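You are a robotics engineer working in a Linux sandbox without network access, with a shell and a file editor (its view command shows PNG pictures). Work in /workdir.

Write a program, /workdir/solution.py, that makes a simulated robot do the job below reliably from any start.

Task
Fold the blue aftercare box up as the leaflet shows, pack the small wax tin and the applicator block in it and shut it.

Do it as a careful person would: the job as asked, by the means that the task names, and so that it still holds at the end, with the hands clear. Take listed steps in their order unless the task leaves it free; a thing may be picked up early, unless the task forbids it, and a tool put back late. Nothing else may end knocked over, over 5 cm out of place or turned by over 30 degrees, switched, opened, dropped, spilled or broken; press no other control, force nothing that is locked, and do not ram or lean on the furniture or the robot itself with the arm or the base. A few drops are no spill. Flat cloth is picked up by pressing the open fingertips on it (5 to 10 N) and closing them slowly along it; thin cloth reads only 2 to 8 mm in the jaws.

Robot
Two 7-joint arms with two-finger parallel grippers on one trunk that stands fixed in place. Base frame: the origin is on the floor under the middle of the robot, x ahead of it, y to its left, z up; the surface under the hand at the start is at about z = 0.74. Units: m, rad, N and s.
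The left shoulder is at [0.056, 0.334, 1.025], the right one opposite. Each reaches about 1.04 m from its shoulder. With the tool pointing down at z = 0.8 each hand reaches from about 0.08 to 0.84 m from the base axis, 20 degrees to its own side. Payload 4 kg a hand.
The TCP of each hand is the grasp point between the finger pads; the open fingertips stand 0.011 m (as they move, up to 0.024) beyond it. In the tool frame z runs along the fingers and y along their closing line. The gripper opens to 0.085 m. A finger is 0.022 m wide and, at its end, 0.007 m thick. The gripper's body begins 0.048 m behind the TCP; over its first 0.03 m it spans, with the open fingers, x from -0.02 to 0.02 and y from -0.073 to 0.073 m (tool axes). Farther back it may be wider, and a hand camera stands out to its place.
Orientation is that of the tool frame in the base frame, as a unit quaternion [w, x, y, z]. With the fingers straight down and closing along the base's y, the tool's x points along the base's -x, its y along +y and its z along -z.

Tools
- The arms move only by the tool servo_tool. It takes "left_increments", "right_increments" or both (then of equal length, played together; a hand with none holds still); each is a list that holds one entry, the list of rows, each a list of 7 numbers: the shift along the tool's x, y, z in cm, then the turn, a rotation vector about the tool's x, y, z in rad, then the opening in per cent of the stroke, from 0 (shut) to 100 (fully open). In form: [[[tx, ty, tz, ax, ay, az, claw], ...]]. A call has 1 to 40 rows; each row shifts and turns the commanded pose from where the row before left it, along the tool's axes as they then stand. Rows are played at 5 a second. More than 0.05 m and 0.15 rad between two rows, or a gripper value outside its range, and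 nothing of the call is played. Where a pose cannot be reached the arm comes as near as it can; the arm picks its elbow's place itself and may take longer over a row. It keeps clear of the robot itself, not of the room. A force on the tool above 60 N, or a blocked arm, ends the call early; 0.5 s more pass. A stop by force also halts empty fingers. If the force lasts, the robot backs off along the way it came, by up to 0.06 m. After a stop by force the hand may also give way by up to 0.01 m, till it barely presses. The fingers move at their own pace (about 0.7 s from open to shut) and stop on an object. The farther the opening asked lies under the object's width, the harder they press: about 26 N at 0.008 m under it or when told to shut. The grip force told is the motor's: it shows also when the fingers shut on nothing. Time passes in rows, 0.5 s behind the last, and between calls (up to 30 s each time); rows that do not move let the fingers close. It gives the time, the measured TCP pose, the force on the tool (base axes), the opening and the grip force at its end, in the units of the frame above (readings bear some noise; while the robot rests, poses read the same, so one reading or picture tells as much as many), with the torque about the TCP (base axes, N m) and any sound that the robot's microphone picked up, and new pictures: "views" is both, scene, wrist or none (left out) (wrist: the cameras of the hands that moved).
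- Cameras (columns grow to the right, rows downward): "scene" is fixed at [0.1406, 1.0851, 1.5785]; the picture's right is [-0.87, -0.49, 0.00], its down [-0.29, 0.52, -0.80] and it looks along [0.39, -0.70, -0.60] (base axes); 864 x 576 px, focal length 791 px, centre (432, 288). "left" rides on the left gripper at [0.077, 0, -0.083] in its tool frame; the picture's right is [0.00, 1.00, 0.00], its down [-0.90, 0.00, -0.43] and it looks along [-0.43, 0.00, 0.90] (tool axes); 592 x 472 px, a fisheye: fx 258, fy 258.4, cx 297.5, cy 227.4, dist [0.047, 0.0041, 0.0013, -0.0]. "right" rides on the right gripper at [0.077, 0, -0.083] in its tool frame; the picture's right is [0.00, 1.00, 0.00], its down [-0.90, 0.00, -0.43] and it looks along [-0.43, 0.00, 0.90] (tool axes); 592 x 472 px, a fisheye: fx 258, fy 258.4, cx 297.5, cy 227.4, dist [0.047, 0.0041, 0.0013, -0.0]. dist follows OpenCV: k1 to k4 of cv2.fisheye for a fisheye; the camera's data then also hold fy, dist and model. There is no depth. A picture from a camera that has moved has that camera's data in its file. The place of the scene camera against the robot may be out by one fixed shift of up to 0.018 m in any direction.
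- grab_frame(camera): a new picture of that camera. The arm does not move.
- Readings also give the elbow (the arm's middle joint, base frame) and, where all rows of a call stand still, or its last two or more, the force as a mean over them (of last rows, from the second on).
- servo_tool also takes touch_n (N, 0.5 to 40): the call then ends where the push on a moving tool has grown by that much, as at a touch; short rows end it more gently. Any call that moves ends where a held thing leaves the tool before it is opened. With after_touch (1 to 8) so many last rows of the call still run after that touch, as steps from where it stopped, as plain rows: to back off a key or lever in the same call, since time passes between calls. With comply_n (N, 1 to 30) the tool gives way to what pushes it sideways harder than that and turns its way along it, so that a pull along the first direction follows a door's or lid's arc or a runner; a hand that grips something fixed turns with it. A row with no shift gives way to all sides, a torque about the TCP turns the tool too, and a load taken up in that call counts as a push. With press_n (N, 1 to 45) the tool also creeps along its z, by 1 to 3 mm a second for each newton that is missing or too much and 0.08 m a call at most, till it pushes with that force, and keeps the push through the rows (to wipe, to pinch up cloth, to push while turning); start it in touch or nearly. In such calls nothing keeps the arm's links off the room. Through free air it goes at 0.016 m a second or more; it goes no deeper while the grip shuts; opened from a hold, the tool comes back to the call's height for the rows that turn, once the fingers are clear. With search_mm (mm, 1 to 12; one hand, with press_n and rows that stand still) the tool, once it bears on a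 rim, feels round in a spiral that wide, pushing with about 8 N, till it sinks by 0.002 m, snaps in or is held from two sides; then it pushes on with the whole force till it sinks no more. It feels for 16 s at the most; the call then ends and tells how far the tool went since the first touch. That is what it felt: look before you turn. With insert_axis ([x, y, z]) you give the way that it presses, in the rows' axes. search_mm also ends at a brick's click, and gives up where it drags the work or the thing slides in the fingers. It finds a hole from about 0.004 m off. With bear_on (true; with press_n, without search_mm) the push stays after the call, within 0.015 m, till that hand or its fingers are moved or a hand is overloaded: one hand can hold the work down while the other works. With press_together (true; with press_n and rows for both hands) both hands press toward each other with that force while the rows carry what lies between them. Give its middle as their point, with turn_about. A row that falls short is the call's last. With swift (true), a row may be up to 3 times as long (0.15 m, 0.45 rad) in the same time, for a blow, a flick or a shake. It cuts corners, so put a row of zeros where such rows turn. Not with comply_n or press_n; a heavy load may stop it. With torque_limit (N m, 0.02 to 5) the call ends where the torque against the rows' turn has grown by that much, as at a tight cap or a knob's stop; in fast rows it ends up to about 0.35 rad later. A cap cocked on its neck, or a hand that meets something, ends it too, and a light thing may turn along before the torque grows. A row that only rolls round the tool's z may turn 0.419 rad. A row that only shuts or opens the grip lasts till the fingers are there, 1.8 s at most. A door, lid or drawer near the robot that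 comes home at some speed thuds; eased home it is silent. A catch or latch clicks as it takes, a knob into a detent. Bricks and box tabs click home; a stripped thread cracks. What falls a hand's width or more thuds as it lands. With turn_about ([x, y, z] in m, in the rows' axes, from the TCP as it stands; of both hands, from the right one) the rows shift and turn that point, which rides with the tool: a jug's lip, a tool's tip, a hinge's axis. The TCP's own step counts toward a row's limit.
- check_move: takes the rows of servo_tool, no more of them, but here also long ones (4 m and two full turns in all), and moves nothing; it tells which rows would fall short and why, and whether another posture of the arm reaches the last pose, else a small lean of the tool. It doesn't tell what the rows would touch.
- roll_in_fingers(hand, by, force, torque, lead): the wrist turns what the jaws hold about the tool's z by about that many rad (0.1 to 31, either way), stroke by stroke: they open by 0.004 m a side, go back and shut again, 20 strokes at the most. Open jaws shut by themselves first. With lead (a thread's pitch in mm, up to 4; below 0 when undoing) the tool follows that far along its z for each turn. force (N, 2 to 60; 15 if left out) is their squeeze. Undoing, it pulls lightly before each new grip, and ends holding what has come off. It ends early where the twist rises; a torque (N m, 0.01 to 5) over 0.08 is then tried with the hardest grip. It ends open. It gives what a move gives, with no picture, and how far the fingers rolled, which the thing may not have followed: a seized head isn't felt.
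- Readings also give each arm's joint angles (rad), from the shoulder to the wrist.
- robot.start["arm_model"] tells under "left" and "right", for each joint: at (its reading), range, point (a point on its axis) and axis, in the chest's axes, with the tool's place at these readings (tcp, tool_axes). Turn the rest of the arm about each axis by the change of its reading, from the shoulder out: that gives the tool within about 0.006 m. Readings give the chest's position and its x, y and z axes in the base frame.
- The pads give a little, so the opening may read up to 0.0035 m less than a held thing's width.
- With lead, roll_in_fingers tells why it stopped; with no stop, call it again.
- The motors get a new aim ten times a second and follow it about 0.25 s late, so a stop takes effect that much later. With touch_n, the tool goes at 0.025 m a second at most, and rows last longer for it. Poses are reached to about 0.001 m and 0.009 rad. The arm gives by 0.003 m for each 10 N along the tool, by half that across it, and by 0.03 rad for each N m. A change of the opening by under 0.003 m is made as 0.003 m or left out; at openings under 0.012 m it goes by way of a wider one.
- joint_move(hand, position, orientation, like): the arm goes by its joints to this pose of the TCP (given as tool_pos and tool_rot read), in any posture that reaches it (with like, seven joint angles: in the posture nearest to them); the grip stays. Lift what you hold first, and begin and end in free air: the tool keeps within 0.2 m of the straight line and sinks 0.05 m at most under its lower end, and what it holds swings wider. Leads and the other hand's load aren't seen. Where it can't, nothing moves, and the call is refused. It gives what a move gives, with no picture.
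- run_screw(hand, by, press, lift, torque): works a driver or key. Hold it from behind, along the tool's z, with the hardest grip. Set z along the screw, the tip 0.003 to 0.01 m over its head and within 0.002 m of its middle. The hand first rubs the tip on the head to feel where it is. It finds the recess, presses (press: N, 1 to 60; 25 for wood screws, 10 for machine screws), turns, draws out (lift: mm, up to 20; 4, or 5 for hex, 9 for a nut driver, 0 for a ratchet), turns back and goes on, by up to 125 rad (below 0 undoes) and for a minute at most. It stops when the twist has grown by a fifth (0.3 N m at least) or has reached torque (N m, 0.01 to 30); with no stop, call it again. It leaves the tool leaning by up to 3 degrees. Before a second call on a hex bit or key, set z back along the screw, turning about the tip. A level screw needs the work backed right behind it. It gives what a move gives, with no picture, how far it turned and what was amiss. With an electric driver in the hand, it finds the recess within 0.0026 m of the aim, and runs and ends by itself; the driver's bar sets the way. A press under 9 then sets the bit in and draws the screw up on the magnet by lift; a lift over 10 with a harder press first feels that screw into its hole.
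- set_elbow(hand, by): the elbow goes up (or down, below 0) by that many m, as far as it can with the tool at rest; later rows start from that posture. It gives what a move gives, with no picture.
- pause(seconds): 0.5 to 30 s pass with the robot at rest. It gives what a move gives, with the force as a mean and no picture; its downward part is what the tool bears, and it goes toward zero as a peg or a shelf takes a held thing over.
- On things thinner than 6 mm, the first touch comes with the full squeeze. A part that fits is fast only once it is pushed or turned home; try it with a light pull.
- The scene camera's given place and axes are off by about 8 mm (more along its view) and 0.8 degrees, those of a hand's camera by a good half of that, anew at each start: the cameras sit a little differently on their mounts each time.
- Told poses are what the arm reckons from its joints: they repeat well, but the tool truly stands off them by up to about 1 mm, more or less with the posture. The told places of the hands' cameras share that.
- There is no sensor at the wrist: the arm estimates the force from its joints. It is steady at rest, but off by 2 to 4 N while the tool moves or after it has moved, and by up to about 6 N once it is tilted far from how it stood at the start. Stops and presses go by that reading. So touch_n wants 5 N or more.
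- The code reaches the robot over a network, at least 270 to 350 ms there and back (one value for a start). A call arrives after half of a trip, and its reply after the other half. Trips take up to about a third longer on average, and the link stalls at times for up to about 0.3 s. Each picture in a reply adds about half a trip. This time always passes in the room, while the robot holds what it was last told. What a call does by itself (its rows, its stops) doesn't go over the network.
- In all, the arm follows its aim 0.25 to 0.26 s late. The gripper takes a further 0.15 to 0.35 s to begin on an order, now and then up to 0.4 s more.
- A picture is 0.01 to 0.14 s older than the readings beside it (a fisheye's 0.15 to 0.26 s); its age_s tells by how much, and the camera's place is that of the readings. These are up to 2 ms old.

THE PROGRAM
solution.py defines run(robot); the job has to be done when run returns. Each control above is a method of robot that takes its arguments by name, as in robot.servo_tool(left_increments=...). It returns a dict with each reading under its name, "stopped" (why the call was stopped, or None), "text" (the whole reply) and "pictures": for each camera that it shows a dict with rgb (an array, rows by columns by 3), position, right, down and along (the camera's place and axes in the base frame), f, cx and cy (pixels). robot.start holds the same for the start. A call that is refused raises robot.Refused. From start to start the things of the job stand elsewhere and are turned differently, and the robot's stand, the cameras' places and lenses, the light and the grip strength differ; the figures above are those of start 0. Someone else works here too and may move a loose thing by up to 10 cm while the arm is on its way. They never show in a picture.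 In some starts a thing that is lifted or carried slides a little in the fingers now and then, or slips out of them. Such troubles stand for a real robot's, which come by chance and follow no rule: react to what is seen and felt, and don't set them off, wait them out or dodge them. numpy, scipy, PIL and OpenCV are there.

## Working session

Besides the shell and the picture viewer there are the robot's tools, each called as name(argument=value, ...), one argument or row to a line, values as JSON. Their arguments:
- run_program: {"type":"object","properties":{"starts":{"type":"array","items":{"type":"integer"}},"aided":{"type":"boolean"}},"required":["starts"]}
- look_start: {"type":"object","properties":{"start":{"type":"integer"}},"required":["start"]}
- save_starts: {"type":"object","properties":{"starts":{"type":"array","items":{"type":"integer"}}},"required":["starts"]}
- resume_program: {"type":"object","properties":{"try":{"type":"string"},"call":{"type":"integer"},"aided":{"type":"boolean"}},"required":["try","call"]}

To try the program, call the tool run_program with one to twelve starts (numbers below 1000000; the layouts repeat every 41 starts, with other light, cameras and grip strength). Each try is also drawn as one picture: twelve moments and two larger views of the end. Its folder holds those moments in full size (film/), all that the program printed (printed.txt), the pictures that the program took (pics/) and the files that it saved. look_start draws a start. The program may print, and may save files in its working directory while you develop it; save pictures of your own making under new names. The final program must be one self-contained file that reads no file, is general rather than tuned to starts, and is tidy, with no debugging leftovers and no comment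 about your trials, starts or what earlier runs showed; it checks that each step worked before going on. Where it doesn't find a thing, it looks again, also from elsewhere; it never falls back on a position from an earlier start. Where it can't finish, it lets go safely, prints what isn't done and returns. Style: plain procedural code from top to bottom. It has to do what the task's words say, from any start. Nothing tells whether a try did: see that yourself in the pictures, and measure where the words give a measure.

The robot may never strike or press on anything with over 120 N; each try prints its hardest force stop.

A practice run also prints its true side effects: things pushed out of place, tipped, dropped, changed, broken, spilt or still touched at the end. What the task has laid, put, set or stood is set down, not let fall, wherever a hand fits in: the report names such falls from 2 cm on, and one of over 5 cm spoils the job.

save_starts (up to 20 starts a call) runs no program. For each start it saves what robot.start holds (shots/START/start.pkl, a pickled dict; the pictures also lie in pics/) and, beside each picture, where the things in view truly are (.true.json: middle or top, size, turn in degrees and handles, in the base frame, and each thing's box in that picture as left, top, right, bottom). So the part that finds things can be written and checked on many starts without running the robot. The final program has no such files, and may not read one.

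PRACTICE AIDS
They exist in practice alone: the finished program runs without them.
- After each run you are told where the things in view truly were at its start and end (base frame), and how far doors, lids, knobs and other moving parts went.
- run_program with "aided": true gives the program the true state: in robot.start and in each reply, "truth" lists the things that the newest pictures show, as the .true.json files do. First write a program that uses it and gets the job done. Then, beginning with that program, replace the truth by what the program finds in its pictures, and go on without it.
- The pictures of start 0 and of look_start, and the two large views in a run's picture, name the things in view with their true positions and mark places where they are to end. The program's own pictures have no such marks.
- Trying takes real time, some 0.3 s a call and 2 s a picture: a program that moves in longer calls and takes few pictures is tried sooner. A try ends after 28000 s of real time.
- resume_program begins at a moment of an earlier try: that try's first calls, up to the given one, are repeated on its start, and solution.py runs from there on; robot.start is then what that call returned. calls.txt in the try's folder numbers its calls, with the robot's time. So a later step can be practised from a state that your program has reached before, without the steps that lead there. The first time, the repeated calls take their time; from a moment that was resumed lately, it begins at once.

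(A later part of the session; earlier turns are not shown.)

View /workdir/dev/m.png

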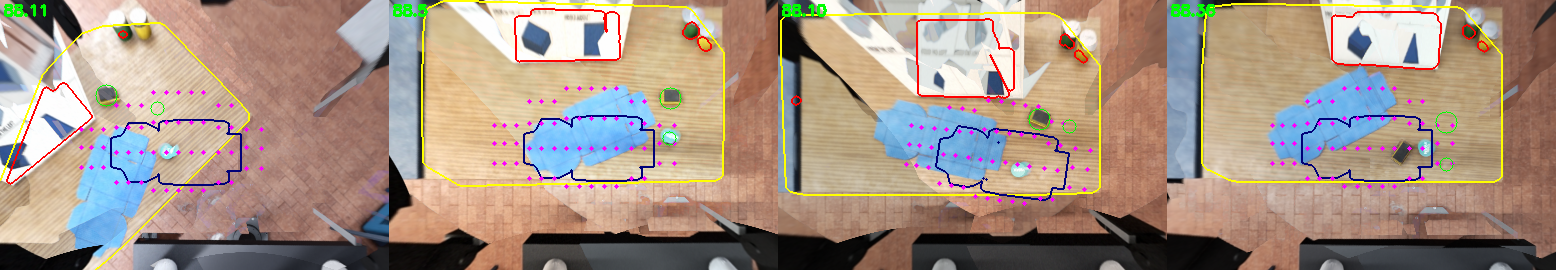

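```bash
cd /workdir && wc -l src/*.py && cat dev/build.py && cat src/a_head.py src/b_move.py
```

```text
  134 src/a_head.py
  254 src/b_move.py
  188 src/c_see.py
  183 src/d_room.py
  282 src/e_setout.py
  329 src/f_fold.py
  125 src/g_pack.py
 1495 total
import sys,glob,base64,zlib
# build.py [final] | key=value: last=N tries=N pics=a,b state=RUN:CALL
src=''.join(open(f).read() for f in sorted(glob.glob('/workdir/src/[a-y]_*.py')))
if sys.argv[1:]!=['final']:
    o=dict(a.split('=') for a in sys.argv[1:]); st=''
    if 'state' in o:
        r,c=o['state'].split(':'); r,_,sn=r.partition('.'); f=sorted(glob.glob(f"/workdir/runs/{int(r):03d}_start{sn or '*'}/state_*{c}*.pkl"))[0]; print(f); st=base64.b64encode(zlib.compress(open(f,'rb').read())).decode()
    src+=f"\n_LAST={o.get('last',99)}; _TRIES={o.get('tries',1)}; _PICS={o.get('pics','').split(',')}; _SPLIT={o.get('split','').split(',')}; _STATE={st!r}\n"+open('/workdir/dev/harness.py').read()
    if 'exp' in o: src+=open(f"/workdir/dev/{o['exp']}.py").read()
open('/workdir/solution.py','w').write(src); compile(src,'s','exec')
"""Fold the blue aftercare box as the leaflet shows, pack the tin and the block, and shut it.

Lengths are in mm and angles in degrees. Moves are written in the box frame: its origin is on
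the table under the middle of the box floor, y points to the lid, x away from the robot, z up.
The hand at the box's front end is F, the one at its lid end is B.
"""
import re
from types import SimpleNamespace

import cv2
import numpy as np
from scipy.spatial import cKDTree
from scipy.spatial.transform import Rotation

TABLE = 740.0
SHOULDER = {'left': np.array([60.0, 334.0, 1025.0]), 'right': np.array([60.0, -334.0, 1025.0])}
MIDDLE_SPIN = {'left': 145, 'right': -145}
WRIST_BEHIND_TCP = 310.0
WRIST_NEAREST, WRIST_REACH = 270.0, 722.0
DOWN = np.diag([-1.0, 1.0, -1.0])
STAY = (None, None, None)
SIDES = (-1, 1)
TRIES = 5

F, B = 'right', 'left'
box = SimpleNamespace(origin=np.array([0.0, 0.0, TABLE]), axes=np.eye(3), angle={})
arms = SimpleNamespace(robot=None, reading=None, aim={}, holder=None, clicks=0)
mount = {'left': np.zeros(6), 'right': np.zeros(6), 'scene': np.zeros(6)}
room = SimpleNamespace(inside=None, clear=None, things={})


class Trouble(Exception):
    """A step did not come out as it should."""


def vec(*values):
    return np.array(values, float)


def cos(a):
    return np.cos(np.radians(a))


def sin(a):
    return np.sin(np.radians(a))


def turn(axis, a=1.0):
    return cv2.Rodrigues(np.radians(np.asarray(axis, float) * a))[0]


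def rx(a):
    return turn((1, 0, 0), a)


def ry(a):
    return turn((0, 1, 0), a)


def rz(a):
    return turn((0, 0, 1), a)


def heading(v):
    return np.degrees(np.arctan2(v[1], v[0]))


def wrap(a, period=360):
    return (a + period / 2) % period - period / 2


# ---------------------------------------------------------------- the card

def card_panels():
    """Each panel of the flat blank: parent, a point on its crease, crease axis, outline."""
    def strip(y0, w0, y1, w1):
        return [(-w0, y0), (w0, y0), (w1, y1), (-w1, y1)]

    panels = {'floor': (None, (0, 0), (1, 0), strip(-81.6, 76.5, 81.6, 76.5))}
    for name, parent, y0, w0, y1, w1 in (
            ('front', 'floor', -81.6, 77.5, -132.5, 77.5), ('top', 'front', -132.5, 74, -139.3, 74),
            ('inner', 'top', -139.3, 74, -189.5, 71), ('back', 'floor', 81.7, 75, 132.7, 75),
            ('lid', 'back', 132.7, 72, 285.6, 72), ('flap', 'lid', 285.6, 67, 327.5, 56)):
        panels[name] = (parent, (0, y0), (np.sign(y0), 0), strip(y0, w0, y1, w1))
    for s in SIDES:
        side = [(76.5, -78.2), (76.5, 78.2), (127.5, 78.2), (127.5, -78.2)]
        wing = [(72, 279), (72, 136), (91, 146), (105, 163), (115, 188), (115, 261)]
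        panels['side', s] = ('floor', (s * 76.5, 0), (0, -s), [(s * x, y) for x, y in side])
        panels['wing', s] = ('lid', (s * 72, 0), (0, -s), [(s * x, y) for x, y in wing])
        for e, tip in ((-1, 138.5), (1, 137)):
            ear = [(79, 78.2), (125.5, 78.2), (125.5, 118), (115, tip), (79, tip)]
            panels['ear', s, e] = (('side', s), (0, e * 78.2), (e, 0), [(s * x, e * y) for x, y in ear])
    return panels


def card_edges():
    """Points along all panel borders: panel number, place, outward normal, and if it is a cut."""
    rows = []
    for number, (name, (_, _, _, outline)) in enumerate(PANELS.items()):
        corners = np.array(outline, float)
        creases = [p for key, p in PANELS.items() if p[0] == name or key == name != 'floor']
        for a, b in zip(corners, np.roll(corners, -1, 0)):
            length = np.linalg.norm(b - a)
            out = vec(b[1] - a[1], a[0] - b[0]) / length
            out *= np.sign(out @ (a - corners.mean(0)))
            cut = not any(abs(out @ axis) < 0.01 and abs(out @ (a - point)) < 2
                          for _, point, axis, _ in creases)
            count = int(length / 6)
            rows += [(number, *(a + (b - a) * (i + 1) / (count + 1)), 1.5, *out, 0, cut)
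                     for i in range(count)]
    rows = np.array(rows)
    return rows[:, 0].astype(int), rows[:, 1:4], rows[:, 4:7], rows[:, 7] > 0


PANELS = card_panels()
EDGE_PANEL, EDGE_POINT, EDGE_OUT, EDGE_CUT = card_edges()


def panel_places(origin, axes, angle):
    """The turn and shift that take each panel from the flat blank to the base frame."""
    places = {None: (axes, origin)}
    for name, (parent, point, axis, _) in PANELS.items():
        rot, shift = places[parent]
        pivot = vec(*point, 1.5)
        fold = turn((*axis, 0), angle.get(name, 0))
        places[name] = (rot @ fold, shift + rot @ (pivot - fold @ pivot))
    return np.array([places[n][0] for n in PANELS]), np.array([places[n][1] for n in PANELS])


def on_lid(back, lid, x, along, off):
    """The point that lies so far along the lid from its crease and so far off its inner side."""
    return vec(x, 81.7, 1.5) + rx(back) @ (vec(0, 51, 0) + rx(lid) @ vec(0, along, off))


# ---------------------------------------------------------------- moving

ACROSS = rz(180) @ DOWN  # jaws close along the box's y, camera on the far side
TOE = (11, 0, 0)  # the edge of the shut fingertips on the camera's side
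HEEL = (-11, 0, 0)


def end_of(hand):
    return -1 if hand == F else 1


def outward(hand, lean=0, tilt=0):
    """Jaws close along the box's x; the camera and the lean are toward the hand's own end."""
    return rx(-end_of(hand) * lean) @ ry(tilt) @ rz(-end_of(hand) * 90) @ DOWN


def tip_length(gap):
    """How far the fingertips stand beyond the TCP at this opening."""
    return 24 - 54.8 * (0.993 - np.sqrt(1 - (0.12 + gap / 159) ** 2))


def at(point, rot, gap, spot=(0, 0, 0)):
    """The pose that puts this spot of the fingertips on the point."""
    return vec(*point) - rot @ (vec(*spot) + (0, 0, tip_length(gap))), rot, gap


def jaws(gap):
    return [(None, None, gap), STAY, STAY, STAY]


def dwell(seconds):
    """Keep still; a bent crease takes some seconds to set."""
    return [STAY] * (5 * seconds)


def to_base(point):
    return box.origin + np.asarray(point) @ box.axes.T


def to_box(point):
    return (np.asarray(point) - box.origin) @ box.axes


def mirror():
    return np.diag([1, np.sign(np.linalg.det(box.axes)), 1])


def measured(hand):
    w, x, y, z = arms.reading[hand + '_tool_rot']
    return np.array(arms.reading[hand + '_tool_pos']) * 1000, Rotation.from_quat([x, y, z, w]).as_matrix()


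def opening(hand):
    return arms.reading[hand + '_opening'] * 1000


def holds(hand):
    return arms.reading[hand + '_finger_force'] > 4 and opening(hand) > 1.5


def force(hand):
    return np.array(arms.reading[hand + '_force']) @ box.axes


def aimed(hand):
    return to_box(arms.aim[hand][0])


def yielded(hand):
    """How far what the hand touches keeps it from where it is aimed."""
    return to_box(measured(hand)[0]) - aimed(hand)


def lean_and_spin(hand, rot):
    """Split an orientation into its lean and its spin, within the range of the hand's last joint."""
    axis = np.cross((0, 0, -1), rot[:, 2])
    size = np.linalg.norm(axis) + 1e-12
    lean = axis / size * np.degrees(np.arctan2(size, -rot[2, 2]))
    return lean, MIDDLE_SPIN[hand] + wrap(heading((turn(-lean) @ rot @ DOWN)[:, 0]) - MIDDLE_SPIN[hand])


def trace(hand, waypoints, step):
    """Cut a path into poses of the base frame, one for each row."""
    place, rot, gap = arms.aim[hand]
    lean, spin = lean_and_spin(hand, rot)
    poses = []
    for point, rot, new_gap in waypoints:
        new_place = place if point is None else to_base(point)
        new_lean, new_spin = (lean, spin) if rot is None else lean_and_spin(hand, box.axes @ rot @ mirror())
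        gap = gap if new_gap is None else new_gap
        swing = np.linalg.norm(new_lean - lean) + abs(new_spin - spin)
        count = int(max(np.linalg.norm(new_place - place) / step, swing / 8.3)) + 1
        for t in np.linspace(0, 1, count + 1)[1:]:
            between = turn(lean + (new_lean - lean) * t) @ rz(spin + (new_spin - spin) * t) @ DOWN
            poses.append((place + (new_place - place) * t, between, gap))
        place, lean, spin = new_place, new_lean, new_spin
    return poses


def rows_for(hand, poses):
    rows = []
    for pose in poses:
        place, rot, _ = arms.aim[hand]
        swing = Rotation.from_matrix(rot.T @ pose[1]).as_rotvec()
        rows.append(vec(*rot.T @ (pose[0] - place) / 10, *swing, min(100, pose[2] / 0.85)).tolist())
        arms.aim[hand] = pose
    return rows


def play(paths, step=35, carrying=False, **options):
    """Move the hands along their paths together; a hand that holds the box down keeps its push."""
    if arms.holder:
        paths = {arms.holder: [STAY], **paths}
    poses = {hand: trace(hand, path, step) for hand, path in paths.items()}
    count = max(map(len, poses.values()))
    poses = {hand: part + part[-1:] * (count - len(part)) for hand, part in poses.items()}
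    for first in range(0, count, 40):
        before = dict(arms.aim)
        rows = {hand + '_increments': [rows_for(hand, part[first:first + 40])] for hand, part in poses.items()}
        try:
            arms.reading = arms.robot.servo_tool(**rows, **options)
        except arms.robot.Refused as refusal:
            arms.aim = before
            raise Trouble(f'a move was refused: {refusal}')
        text = arms.reading['text']
        arms.clicks += sum(line.count('click') for line in text.splitlines() if line.startswith('heard'))
        stopped = arms.reading['stopped'] or ''.join(re.findall('.*out of reach.*', text))
        if not stopped:
            continue
        row = re.search(r'row (\d+)', stopped)
        last = min(count, first + (int(row[1]) if row else 1)) - 1
        for hand, part in poses.items():
            halted = arms.reading['stopped'] or hand + ' hand' in stopped
            arms.aim[hand] = (*measured(hand), part[last][2]) if halted else part[last]
        if 'as was asked' in stopped:
            break
        if carrying or 'left the tool' not in stopped:
            raise Trouble(stopped)
        rest = {hand: [(to_box(p), box.axes.T @ r @ mirror(), gap) for p, r, gap in part[last:]]
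                for hand, part in poses.items()}
        return play(rest, step, **options)
    return arms.reading


def go(hand, *waypoints, **options):
    return play({hand: waypoints}, **options)


def true_aim(hand):
    """Stops leave the aim a little off; a hand at rest in free air shows by how much."""
    (place, rot, gap), (true_place, true_rot) = arms.aim[hand], measured(hand)
    share = 1.0 if np.linalg.norm(true_place - place) > 3 else 0.5
    drift = Rotation.from_matrix(true_rot @ rot.T).as_rotvec(degrees=True)
    arms.aim[hand] = place + (true_place - place) * share, turn(drift, share) @ rot, gap


def above(hand, height):
    """The waypoint with the TCP at least so high: straight up, or as near to that as the arm reaches."""
    place, rot, _ = arms.aim[hand]
    place = vec(*place[:2], max(place[2], TABLE + height))
    arm = place - WRIST_BEHIND_TCP * rot[:, 2] - SHOULDER[hand]
    share = np.sqrt(max(0, (WRIST_REACH - 5) ** 2 - arm[2] ** 2)) / np.linalg.norm(arm[:2])
    return to_box(place - vec(*arm[:2], 0) * max(0, 1 - share)), None, None


def softness_of(hand):
    """By how many mm the arm gives under one newton from below."""
    return 0.25 + 1.3e-6 * ((measured(hand)[0] - SHOULDER[hand])[:2] ** 2).sum()


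def bear(hand, push):
    """Press down with about this force, by aiming under what the fingertips nearly touch."""
    sag = rz(heading(measured(hand)[0] - SHOULDER[hand])) @ (-0.33, 0, -1) @ box.axes
    softness = softness_of(hand)
    push = min(push, 25 / softness)
    unloaded = force(hand)
    go(hand, (aimed(hand) - (0, 0, 4), None, None),
       (aimed(hand) - (0, 0, 4) + 0.8 * push * softness * sag, None, None), STAY, step=4)
    felt = force(hand) - unloaded
    depth = vec(felt[0], felt[1], 0) / 1.45 + (push - felt[2]) * softness * sag - yielded(hand)
    depth *= min(1, 27 / np.linalg.norm(depth))
    go(hand, (aimed(hand) + yielded(hand) + depth, None, None), STAY, step=4)
    arms.holder = hand
    if force(hand)[2] - unloaded[2] < 0.5 * push:
        raise Trouble('the fingertips found nothing to press on')


def let_go(hand, height):
    """Ease off whatever push the hand has, then lift it."""
    here = aimed(hand) + yielded(hand)
    if arms.holder == hand:
        arms.holder = None
    go(hand, (here, None, None), (vec(here[0], here[1], max(here[2] + 10, height)), None, None), step=12)


def hold_floor(hand, y, push, lean):
    rot = outward(hand, lean)
    go(hand, above(hand, 100), at((0, y, 75), rot, 0, TOE), STAY, at((0, y, 7), rot, 0, TOE))
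    bear(hand, push)
    if (aimed(hand) + yielded(hand))[2] > 36:
        raise Trouble('the fingertips did not get down to the floor of the box')


def base_pose(x, y, height, spin, gap):
    """An upright pose over a place of the base frame."""
    return at(to_box((x, y, TABLE + height)), box.axes.T @ rz(spin) @ DOWN @ mirror(), gap)


def is_twisted(hand):
    joints = arms.reading[hand + '_joint angles']
    return joints[1] < 0 or joints[5] < 0 or max(abs(joints[2]), abs(joints[4])) > 1.9 or abs(joints[6]) > 2.9


def unwind(hand):
    """Bring the arm into the posture from which its wrist can make all the turns of the job."""
    side = np.sign(SHOULDER[hand][1])
    x, y, z, w = Rotation.from_matrix(rz(side * 90) @ DOWN).as_quat()
    for place in ((0.44, side * 0.3, 1.06), (0.38, side * 0.45, 1.12)):
        try:
            arms.reading = arms.robot.joint_move(hand=hand, position=list(place), orientation=[w, x, y, z],
                                                 like=[-0.4, 0.4, -0.6, 1.5, 0.25, 1.4, 1.35])
        except arms.robot.Refused:
            continue
        arms.aim[hand] = (*measured(hand), arms.aim[hand][2])
        if not arms.reading['stopped']:
            return
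    print(f'The {hand} arm did not get into its working posture.')


def stand_aside(hand):
    spin = lean_and_spin(hand, arms.aim[hand][1])[1]
    go(hand, above(hand, 260), base_pose(330, 1.35 * SHOULDER[hand][1], 260, spin, 60), step=45)


def clear_hands():
    """Draw both hands back from the work; a thing in the jaws is first set down."""
    for hand in sorted(SHOULDER, key=lambda name: name == arms.holder):
        try:
            if holds(hand) and opening(hand) > 30 and arms.aim[hand][2] > 30:
                go(hand, (vec(*aimed(hand)[:2], 22), None, None), step=5, touch_n=8)
            if opening(hand) > 1.5:
                go(hand, *jaws(min(85, opening(hand) + 22)))
            let_go(hand, 0)
            backward = -arms.aim[hand][1][:, 2] @ box.axes
            go(hand, (aimed(hand) + 60 * backward, None, None), step=15)
            go(hand, above(hand, 260), STAY, STAY)
            true_aim(hand)
        except Trouble as trouble:
            print(f'The {hand} hand could not draw back fully: {trouble}')
    for hand in SHOULDER:
        if is_twisted(hand):
            unwind(hand)
```

```bash
cd /workdir && cat src/c_see.py
```

```text
# ---------------------------------------------------------------- seeing the card

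def views_of(reply):
    views = []
    for name, picture in reply['pictures'].items():
        rgb = cv2.GaussianBlur(np.asarray(picture['rgb'], np.float32), (0, 0), 0.6)
        red, blue = rgb[..., 0], rgb[..., 2]
        views.append(SimpleNamespace(
            name=name, data=picture, rgb=rgb, blue=(blue - red) / (blue + red + 20),
            place=np.array(picture['position']) * 1000,
            axes=np.array([picture['right'], picture['down'], picture['along']]).T))
    return views


def look(*cameras):
    return [view for camera in cameras for view in views_of(arms.robot.grab_frame(camera=camera))]


def camera_pose(view, error=None):
    error = mount[view.name] if error is None else error
    return view.place + view.axes @ error[:3], view.axes @ turn(error[3:])


def project(view, points, error=None):
    place, axes = camera_pose(view, error)
    x, y, z = np.moveaxis((points - place) @ axes, -1, 0)
    lens = view.data
    if lens.get('model') == 'fisheye':
        r = np.hypot(x, y) + 1e-9
        t = np.arctan2(r, z)
        scale = t * (1 + sum(k * t ** (2 * i + 2) for i, k in enumerate(lens['dist']))) / r
    else:
        scale = 1 / np.maximum(z, 1)
    return np.stack([lens['cx'] + lens['f'] * scale * x,
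                     lens['cy'] + lens.get('fy', lens['f']) * scale * y], -1)


def sample(image, pixels):
    return cv2.remap(image, pixels.astype(np.float32), None, cv2.INTER_LINEAR)


def covered(eye, points, places, reach):
    """Which lines from the eye to the edge points meet another panel before this far past them."""
    hit = np.zeros(len(points), bool)
    distance = np.linalg.norm(points - eye, axis=1)
    for number, (rot, shift, panel) in enumerate(zip(*places, PANELS.values())):
        start, way = (eye - shift) @ rot, (points - eye) @ rot
        corners = np.array(panel[3], float)
        border = np.roll(corners, -1, 0) - corners
        for level in (0, 3):
            t = (level - start[2]) / (way[:, 2] + 1e-9)
            d = (start[:2] + t[:, None] * way[:, :2])[:, None] - corners
            side = d[..., 0] * border[:, 1] - d[..., 1] * border[:, 0]
            within = (side > 0).all(1) | (side < 0).all(1)
            hit |= within & (EDGE_PANEL != number) & (t > 0) & ((t - 1) * distance < reach)
    return hit


def match_edges(view, places, width):
    """Pair the card's visible edges with steps from blue to tan or wood up to width mm away."""
    eye = camera_pose(view)[0]
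    rot, shift = places[0][EDGE_PANEL], places[1][EDGE_PANEL]
    to_eye = eye - np.einsum('nij,nj->ni', rot, EDGE_POINT) - shift
    distance = np.linalg.norm(to_eye, axis=1)
    to_eye /= distance[:, None]
    facing = (rot[:, :, 2] * to_eye).sum(1)
    flat = EDGE_POINT + np.outer(np.sign(facing), (0, 0, 1.5)) + EDGE_OUT * ~EDGE_CUT[:, None]
    point = np.einsum('nij,nj->ni', rot, flat) + shift
    out = np.einsum('nij,nj->ni', rot, EDGE_OUT)
    pixel = project(view, point)
    normal = (project(view, point + np.cross(out, rot[:, :, 2])) - pixel)[:, ::-1] * (1, -1)
    normal /= np.linalg.norm(normal, axis=1, keepdims=True) + 1e-9
    normal *= np.sign((normal * (project(view, point + out) - pixel)).sum(1))[:, None]
    shown = (abs(facing) > 0.08) & ~covered(eye, point, places, -2.5)
    shown &= EDGE_CUT & ((out * to_eye).sum(1) > 0.35) | ~covered(eye, point + 4 * out, places, 1e4)

    per_mm = view.data['f'] / distance
    span = int(min(60, width * per_mm.max())) + 5
    steps = np.arange(-span, span + 1)
    across = pixel[:, None] + steps[:, None] * normal[:, None]
    blue, tint = sample(view.blue, across), sample(view.rgb, across) @ (-1, 0, 1)
    runs = np.lib.stride_tricks.sliding_window_view(blue, 6, axis=1)
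    before, after = runs[..., 2], runs[..., 3]
    step = (before > 0) & (after <= 0) & (runs[..., :3].max(2) > 0.18) & (runs[..., 3:].min(2) < -0.08)
    offset = np.where(step, steps[2:-3] - 0.15 + before / (abs(before - after) + 1e-9), 1e3)
    offset = offset[np.arange(len(offset)), abs(offset).argmin(1)]
    found = shown & (abs(offset) < np.maximum(width * per_mm, 1.5))
    bare = sample(view.rgb, project(view, point - 4 * out)[None])[0] @ (1, 0, -1.15) > 20
    plain = ((tint > 20 + 0.4 * tint[:, [span]]) | (abs(steps) > (width + 3) * per_mm[:, None])).all(1)
    return SimpleNamespace(found=found, missing=shown & ~found & (bare | plain), flat=flat, normal=normal,
                           pixel=pixel + offset[:, None] * normal, per_mm=per_mm, off=offset / per_mm)


def fit(views, creases=(), cameras=(), widths=(14, 8, 5, 3)):
    """Refine the box's place, these creases and these camera mounts; tell if the model fits."""
    spread = np.array([30, 30, 10] + [20] * len(creases) + [8, 8, 15, 1.5, 1.5, 1.5] * len(cameras))

    def state(x):
        angle = {**box.angle, **{name: x[3 + i] + box.angle.get(name, 0) for i, name in enumerate(creases)}}
        errors = {**mount, **dict(zip(cameras, x[3 + len(creases):].reshape(-1, 6)))}
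        return box.origin + (x[0], x[1], 0), rz(x[2]) @ box.axes, angle, errors

    def misfit(x):
        *pose, errors = state(x)
        rots, shifts = panel_places(*pose)
        parts = []
        for view, m in zip(views, matches):
            k = m.found
            point = np.einsum('nij,nj->ni', rots[EDGE_PANEL[k]], m.flat[k]) + shifts[EDGE_PANEL[k]]
            miss = ((project(view, point, errors[view.name]) - m.pixel[k]) * m.normal[k]).sum(1)
            parts.append(miss / m.per_mm[k])
        return np.concatenate(parts)

    x, old_mount = np.zeros(len(spread)), dict(mount)
    for width in np.repeat(widths, 2):
        places = panel_places(*state(x)[:3])
        mount.update(state(x)[3])
        matches = [match_edges(view, places, width) for view in views]
        miss = misfit(x)
        slope = np.array([misfit(x + 0.1 * unit) - miss for unit in np.eye(len(x))]).T * 10
        change = np.zeros(len(x))
        for _ in range(5):
            weighted = slope.T / (1 + ((miss + slope @ change) * 3 / width) ** 2) / 4
            change = -np.linalg.solve(weighted @ slope + np.diag(spread ** -2.0),
                                      weighted @ miss + x / spread ** 2)
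        x = x + change
    found = sum(m.found.sum() for m in matches)
    good = found >= 25 and sum(m.missing.sum() for m in matches) < 0.2 * found
    mount.update(state(x)[3] if good else old_mount)
    if good:
        box.origin, box.axes, box.angle = state(x)[:3]
    return good


def read_crease(views, name):
    """Measure the angle of one crease."""
    def agreement(angle):
        places = panel_places(box.origin, box.axes, {**box.angle, name: angle})
        matches = [match_edges(view, places, 4) for view in views]
        return sum((1 - np.minimum(m.off[m.found] ** 2, 16) / 32).sum() - m.missing.sum() for m in matches)

    box.angle[name] = max(range(-60 if name[0] == 'ear' else 0, 118, 3),
                          key=lambda angle: agreement(angle) - abs(angle - box.angle.get(name, 0)) / 50)


def watch(hand, *waypoints):
    """Move, come to rest in free air and take pictures."""
    views = views_of(go(hand, *waypoints, STAY, STAY, views='wrist'))
    true_aim(hand)
    return views


def search_box(views):
    """Find the box, folded as it is, within 12 cm of where it was."""
    places = panel_places(box.origin, box.axes, box.angle)
    rot, shift = places[0][EDGE_PANEL], places[1][EDGE_PANEL]
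    pairs = np.array([np.einsum('nij,nj->ni', rot, EDGE_POINT + off * EDGE_OUT) + shift for off in (-8, 9)])
    shifts = vec(*[(x, y, 0) for x in range(-120, 121, 8) for y in range(-120, 121, 8)])
    yaws = np.arange(-30, 31, 3)
    scores = -np.add.outer(abs(yaws) / 5, np.linalg.norm(shifts, axis=1) / 20)
    for view in views:
        rim = pairs[:, ~covered(camera_pose(view)[0], pairs[1], places, 1e4)][:, ::2] - box.origin
        for row, yaw in zip(scores, yaws):
            inner, outer = project(view, (rim @ rz(yaw).T)[:, None] + box.origin + shifts[:, None])
            row += ((sample(view.blue, inner) > 0.1) & (sample(view.blue, outer) < 0)).sum(1)
    i, j = np.unravel_index(scores.argmax(), scores.shape)
    box.origin, box.axes = box.origin + shifts[j], rz(yaws[i]) @ box.axes


def inspect(views, *creases, cameras=()):
    """Bring the box's place and these creases up to date."""
    origin, axes, angle = box.origin, box.axes, box.angle
    for wide, names in ((False, creases), (True, creases), (False, (*reversed(angle), *creases))):
        box.origin, box.axes, box.angle = origin, axes, dict(angle)
        if wide:
            search_box(views)
        fit(views)
        for name in names:
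            read_crease(views, name)
        if fit(views, list(dict.fromkeys(names)), cameras):
            break
    else:
        box.origin, box.axes, box.angle = origin, axes, angle
        raise Trouble('the box does not look as it should')
    if arms.holder and np.linalg.norm(box.origin - origin) > 18:
        raise Trouble('the box has moved from under the hand')
```

```bash
cd /workdir && cat src/d_room.py
```

```text
# ---------------------------------------------------------------- the table and the loose things

CELL = 4
MAP_CORNER = vec(60, -760)
MAP = np.stack(np.meshgrid(np.arange(290), np.arange(440), indexing='ij'), -1) * CELL + MAP_CORNER
SIZE = {'tin': (56, 56), 'block': (80, 50)}
RADIUS = {'tin': 28, 'block': 46}
PACKED_AT = {'tin': vec(0, -31, 0), 'block': vec(0, 40, 0)}
GRIPPER_ROW = 310  # below this row a hand's camera sees mostly its own gripper
OUTLINE = np.vstack([EDGE_POINT[EDGE_CUT][::4, :2], *[(x, y) for x in (-55, 0, 55) for y in range(-130, 290, 50)]])


def from_above(view, image, grid, height):
    return sample(image, project(view, np.dstack([grid, np.full(grid.shape[:2], TABLE + height)])))


def disc(cells):
    return cv2.getStructuringElement(cv2.MORPH_ELLIPSE, (cells, cells))


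def footprint(origin, axes, shape, corner):
    """The cells of a map that the flat blank covers."""
    mask = np.zeros(shape, np.uint8)
    for panel in PANELS.values():
        cells = (origin[:2] + np.array(panel[3]) @ axes[:2, :2].T - corner) / CELL
        cv2.fillConvexPoly(mask, np.round(cells[:, ::-1]).astype(np.int32), 1)
    return mask


def on_map(field, points):
    cells = np.clip(np.round((points - MAP_CORNER) / CELL).astype(int), 0, np.array(field.shape) - 1)
    return field[cells[..., 0], cells[..., 1]]


def depth_in(mask):
    """The distance to the border of a region, negative outside it."""
    mask = mask.astype(np.uint8)
    return CELL * (cv2.distanceTransform(mask, cv2.DIST_L2, 5).clip(0, 999)
                   - cv2.distanceTransform(1 - mask, cv2.DIST_L2, 5).clip(0, 999))


def find_blank(views):
    """Search the whole table for the flat blank, and true the hands' cameras on it."""
    blue = np.array([from_above(view, view.blue, MAP, 3) for view in views])
    votes = np.clip((blue > 0.2).sum(0) - (blue < -0.08).sum(0), -1, 1).astype(np.float32)
    guesses = []
    for yaw in range(0, 360, 4):
        shape = footprint(vec(0, 0), rz(yaw), (191, 191), vec(-95, -95) * CELL)
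        score = cv2.filter2D(votes, -1, 2.0 * shape - cv2.dilate(shape, disc(13)), borderType=cv2.BORDER_CONSTANT)
        guesses.append((score.max() / shape.sum(), yaw, *MAP.reshape(-1, 2)[score.argmax()]))
    best = max(guesses)
    opposite = max(guess for guess in guesses if abs(wrap(guess[1] - best[1])) > 150)
    near = [view for view in views if view.name != 'scene']
    for score, yaw, x, y in (best, opposite):
        box.origin, box.axes = vec(x, y, TABLE), rz(yaw) @ np.diag([1 if cos(yaw) > 0 else -1, 1, 1])
        if score > 0.6 and fit(near, cameras=tuple(SHOULDER), widths=(20, 12, 8, 5, 3)):
            return True
    return False


def find_thing(views, name, grid=MAP):
    """The place and heading of the tin or the block, or None: where most pictures agree, as the nearest shows it."""
    cell = grid[1, 0, 0] - grid[0, 0, 0]
    length, width = SIZE[name]
    sightings = {}
    for number, view in enumerate(views):
        red, green, blue = np.moveaxis(from_above(view, view.rgb, grid, 17) + 8, -1, 0)
        if name == 'tin':
            masks = [(green > 1.15 * red) & (green > share * blue) & (blue > 0.78 * green) for share in (0.78, 0.86)]
        else:
            shade = green / np.percentile(view.rgb[::4, ::4].max(2), 85)
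            masks = [(abs(np.log(blue / red) - 0.04) < 0.32) & (shade > low) & (shade < high)
                     for low in (0, 0.1, 0.16, 0.24) for high in (0.42, 0.55, 0.72)]
        yellow = (green > 2 * blue) & (red > green)
        masks = [cv2.morphologyEx(mask.astype(np.uint8), cv2.MORPH_OPEN, disc(3 if cell > 2 else 9)) for mask in masks]
        for contour in [c for mask in masks for c in cv2.findContours(mask, cv2.RETR_LIST, cv2.CHAIN_APPROX_NONE)[0]]:
            border = grid[contour[:, 0, 1], contour[:, 0, 0]].astype(np.float32)
            middle, (a, b), yaw = cv2.minAreaRect(border)
            fill = cv2.contourArea(cv2.convexHull(border)) / max(a * b, 1)
            error = max(abs(max(a, b) + cell - length), abs(min(a, b) + cell - width))
            distance = np.linalg.norm(view.place - (*middle, TABLE))
            slant = np.linalg.norm(view.place[:2] - middle) / (view.place[2] - TABLE)
            if error > 7 + max(distance / 70, 14 * slant) or abs(fill - (0.79 if name == 'tin' else 0.95)) > 0.12:
                continue
            if view.name != 'scene' and not 35 < project(view, vec(*middle, TABLE + 17))[1] < GRIPPER_ROW:
                continue
            if room.inside is not None and on_map(room.inside, vec(*middle)) < -30:
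                continue
            apart = np.linalg.norm(grid - middle, axis=2)
            if name == 'block' and grid is MAP and yellow[apart < 70].sum() * cell ** 2 < 60:
                continue
            if name == 'tin' and red[apart < 15].max() < np.median(red[apart < 25]) + 25:
                continue
            sighting = distance + 20 * error, *middle, yaw if a > b else yaw + 90
            sightings[number] = min(sighting, sightings.get(number, sighting))
    if not sightings:
        return None
    doubt, x, y, yaw = np.array(list(sightings.values())).T
    best = (doubt - 1000 * (np.hypot(x - x[:, None], y - y[:, None]) < 45).sum(1)).argmin()
    best = np.where(np.hypot(x - x[best], y - y[best]) < 45, doubt, np.inf).argmin()
    room.things[name] = vec(x[best], y[best])
    return room.things[name], yaw[best]


def map_table(views):
    """Find the table's border, and what stands on it besides the blank and the two things."""
    blank = footprint(box.origin, box.axes, MAP.shape[:2], MAP_CORNER)
    ring = abs(depth_in(blank) + 35) < 15
    votes = np.zeros(MAP.shape[:2])
    for view in views:
        red, green, blue = np.moveaxis(np.log(cv2.blur(from_above(view, view.rgb, MAP, 0), (3, 3)) + 4), -1, 0)
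        warmth = red - blue
        warm = (warmth > 0.15) & (red > 3.7)
        if (ring & warm).sum() < 100:
            continue
        redness = red - green - 0.35 * warmth
        bright = warm & (warmth > 0.55 * np.median(warmth[ring & warm]))
        wood = abs(redness - np.median(redness[ring & warm])) < 0.06
        votes += bright * np.where(wood, 1, -0.7) * (0.6 if view.name == 'scene' else 1)
    known = depth_in(blank) > -14
    for name, place in room.things.items():
        known |= np.linalg.norm(MAP - place, axis=2) < RADIUS[name] + 18
    top = cv2.morphologyEx(((votes > 0) | known).astype(np.uint8), cv2.MORPH_OPEN, disc(17))
    labels = cv2.connectedComponents(top)[1]
    table = np.zeros_like(top)
    wood = top * (votes > 0) * (labels == on_map(labels, box.origin[:2]))
    cv2.fillConvexPoly(table, cv2.convexHull(cv2.findNonZero(cv2.morphologyEx(wood, cv2.MORPH_OPEN, disc(7)))), 1)
    room.inside = depth_in(table)
    taken = (room.inside > 25) & (votes <= 0) & ~known
    room.clear = -depth_in(cv2.morphologyEx(taken.astype(np.uint8), cv2.MORPH_OPEN, disc(7)))


# The outermost places of the wrists, the room that the hands sweep, where the fingertips press
# on the card and where they come down beside it while the box is folded, all in the box frame.
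FRONT_WRISTS = vec((30, -82, 350), (-5, -116, 420), (100, -175, 340), (82, -125, 305), (156, -230, 225),
                   (0, -125, 375))
BACK_WRISTS = vec((208, 118, 325), (208, 160, 315), (98, 530, 420), (0, 82, 525), (0, 620, 280),
                  (-220, -78, 350), (0, 50, 375), (-97, 430, 335), (-205, 160, 330))
SWEPT = vec(*[(x, y) for x in (-150, 0, 120, 240) for y in range(-40, 161, 50)],
            *[(x, y) for x in (-120, 0, 100, 190) for y in (-150, -100, 210, 260, 310)],
            *[(x, y) for x in (-60, 20, 95) for y in (-270, -210, 360, 410, 450)])
PRESSED = vec((-15, 50), (0, -50), (-52, -77))
LANDINGS = vec(*[(s * x, y) for s in SIDES for x in (150, 190) for y in (10, 55)],
               (0, -210), (0, -240), (0, 350), (0, 375))


def choose_workplace():
    """Where both arms reach all of the blank with room to work; also the way there as outlines."""
    best = None
    spots = MAP[70:160:2, 130:320:2].reshape(-1, 1, 2)
    start_yaw = heading(box.axes[:, 0])
    for yaw in [*range(-24, 25, 4), np.clip(start_yaw, -24, 24)]:
        def placed(points, share=1.0):
            axes = rz((yaw - start_yaw) * share) @ box.axes
            return box.origin[:2] + (spots - box.origin[:2]) * share + points[:, :2] @ axes[:2, :2].T

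        def lack(room_left):
            return np.maximum(-room_left, 0).max(1)

        moved = np.linalg.norm(spots[:, 0] - box.origin[:2], axis=1) + 2 * abs(yaw - start_yaw)
        cost = 0.1 * moved + 0.8 * abs(yaw)
        for hand, wrists in ((F, FRONT_WRISTS), (B, BACK_WRISTS)):
            reach = np.hypot(np.linalg.norm(placed(wrists) - SHOULDER[hand][:2], axis=2),
                             wrists[:, 2] + TABLE - SHOULDER[hand][2])
            spare = np.minimum(WRIST_REACH - reach, reach - WRIST_NEAREST)
            cost += 40 * lack(spare) + 0.7 * lack(spare - 30)
        cost += 1.5 * lack(WRIST_REACH - 20 - np.linalg.norm(placed(PACKED_AT['block'][None]) - SHOULDER[F][:2], axis=2))
        cost += 20 * lack(on_map(room.inside, placed(PRESSED)) - 15)
        cost += 1.5 * lack(on_map(room.inside, placed(vec(*PANELS['floor'][3]))) - 15)
        cost += 0.7 * lack(on_map(room.inside, placed(vec((0, -195), (0, 335)))) - 15)
        clear = on_map(room.clear, placed(SWEPT))
        cost += 10 * lack(clear - 10) + 0.5 * lack(clear - 40)
        way = np.concatenate([placed(OUTLINE, share) for share in (0.3, 0.65, 1)] + [placed(LANDINGS)], 1)
        cost += 5 * lack(on_map(room.clear, way) - 5)
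        for name, place in room.things.items():
            overlap = lack(np.linalg.norm(way - place, axis=2) - RADIUS[name] - 10)
            cost += 30 * (overlap > 0) + 0.3 * overlap
        i = cost.argmin()
        if best is None or cost[i] < best[0]:
            best = cost[i], spots[i, 0], yaw, way[i]
    return best[1:]
```

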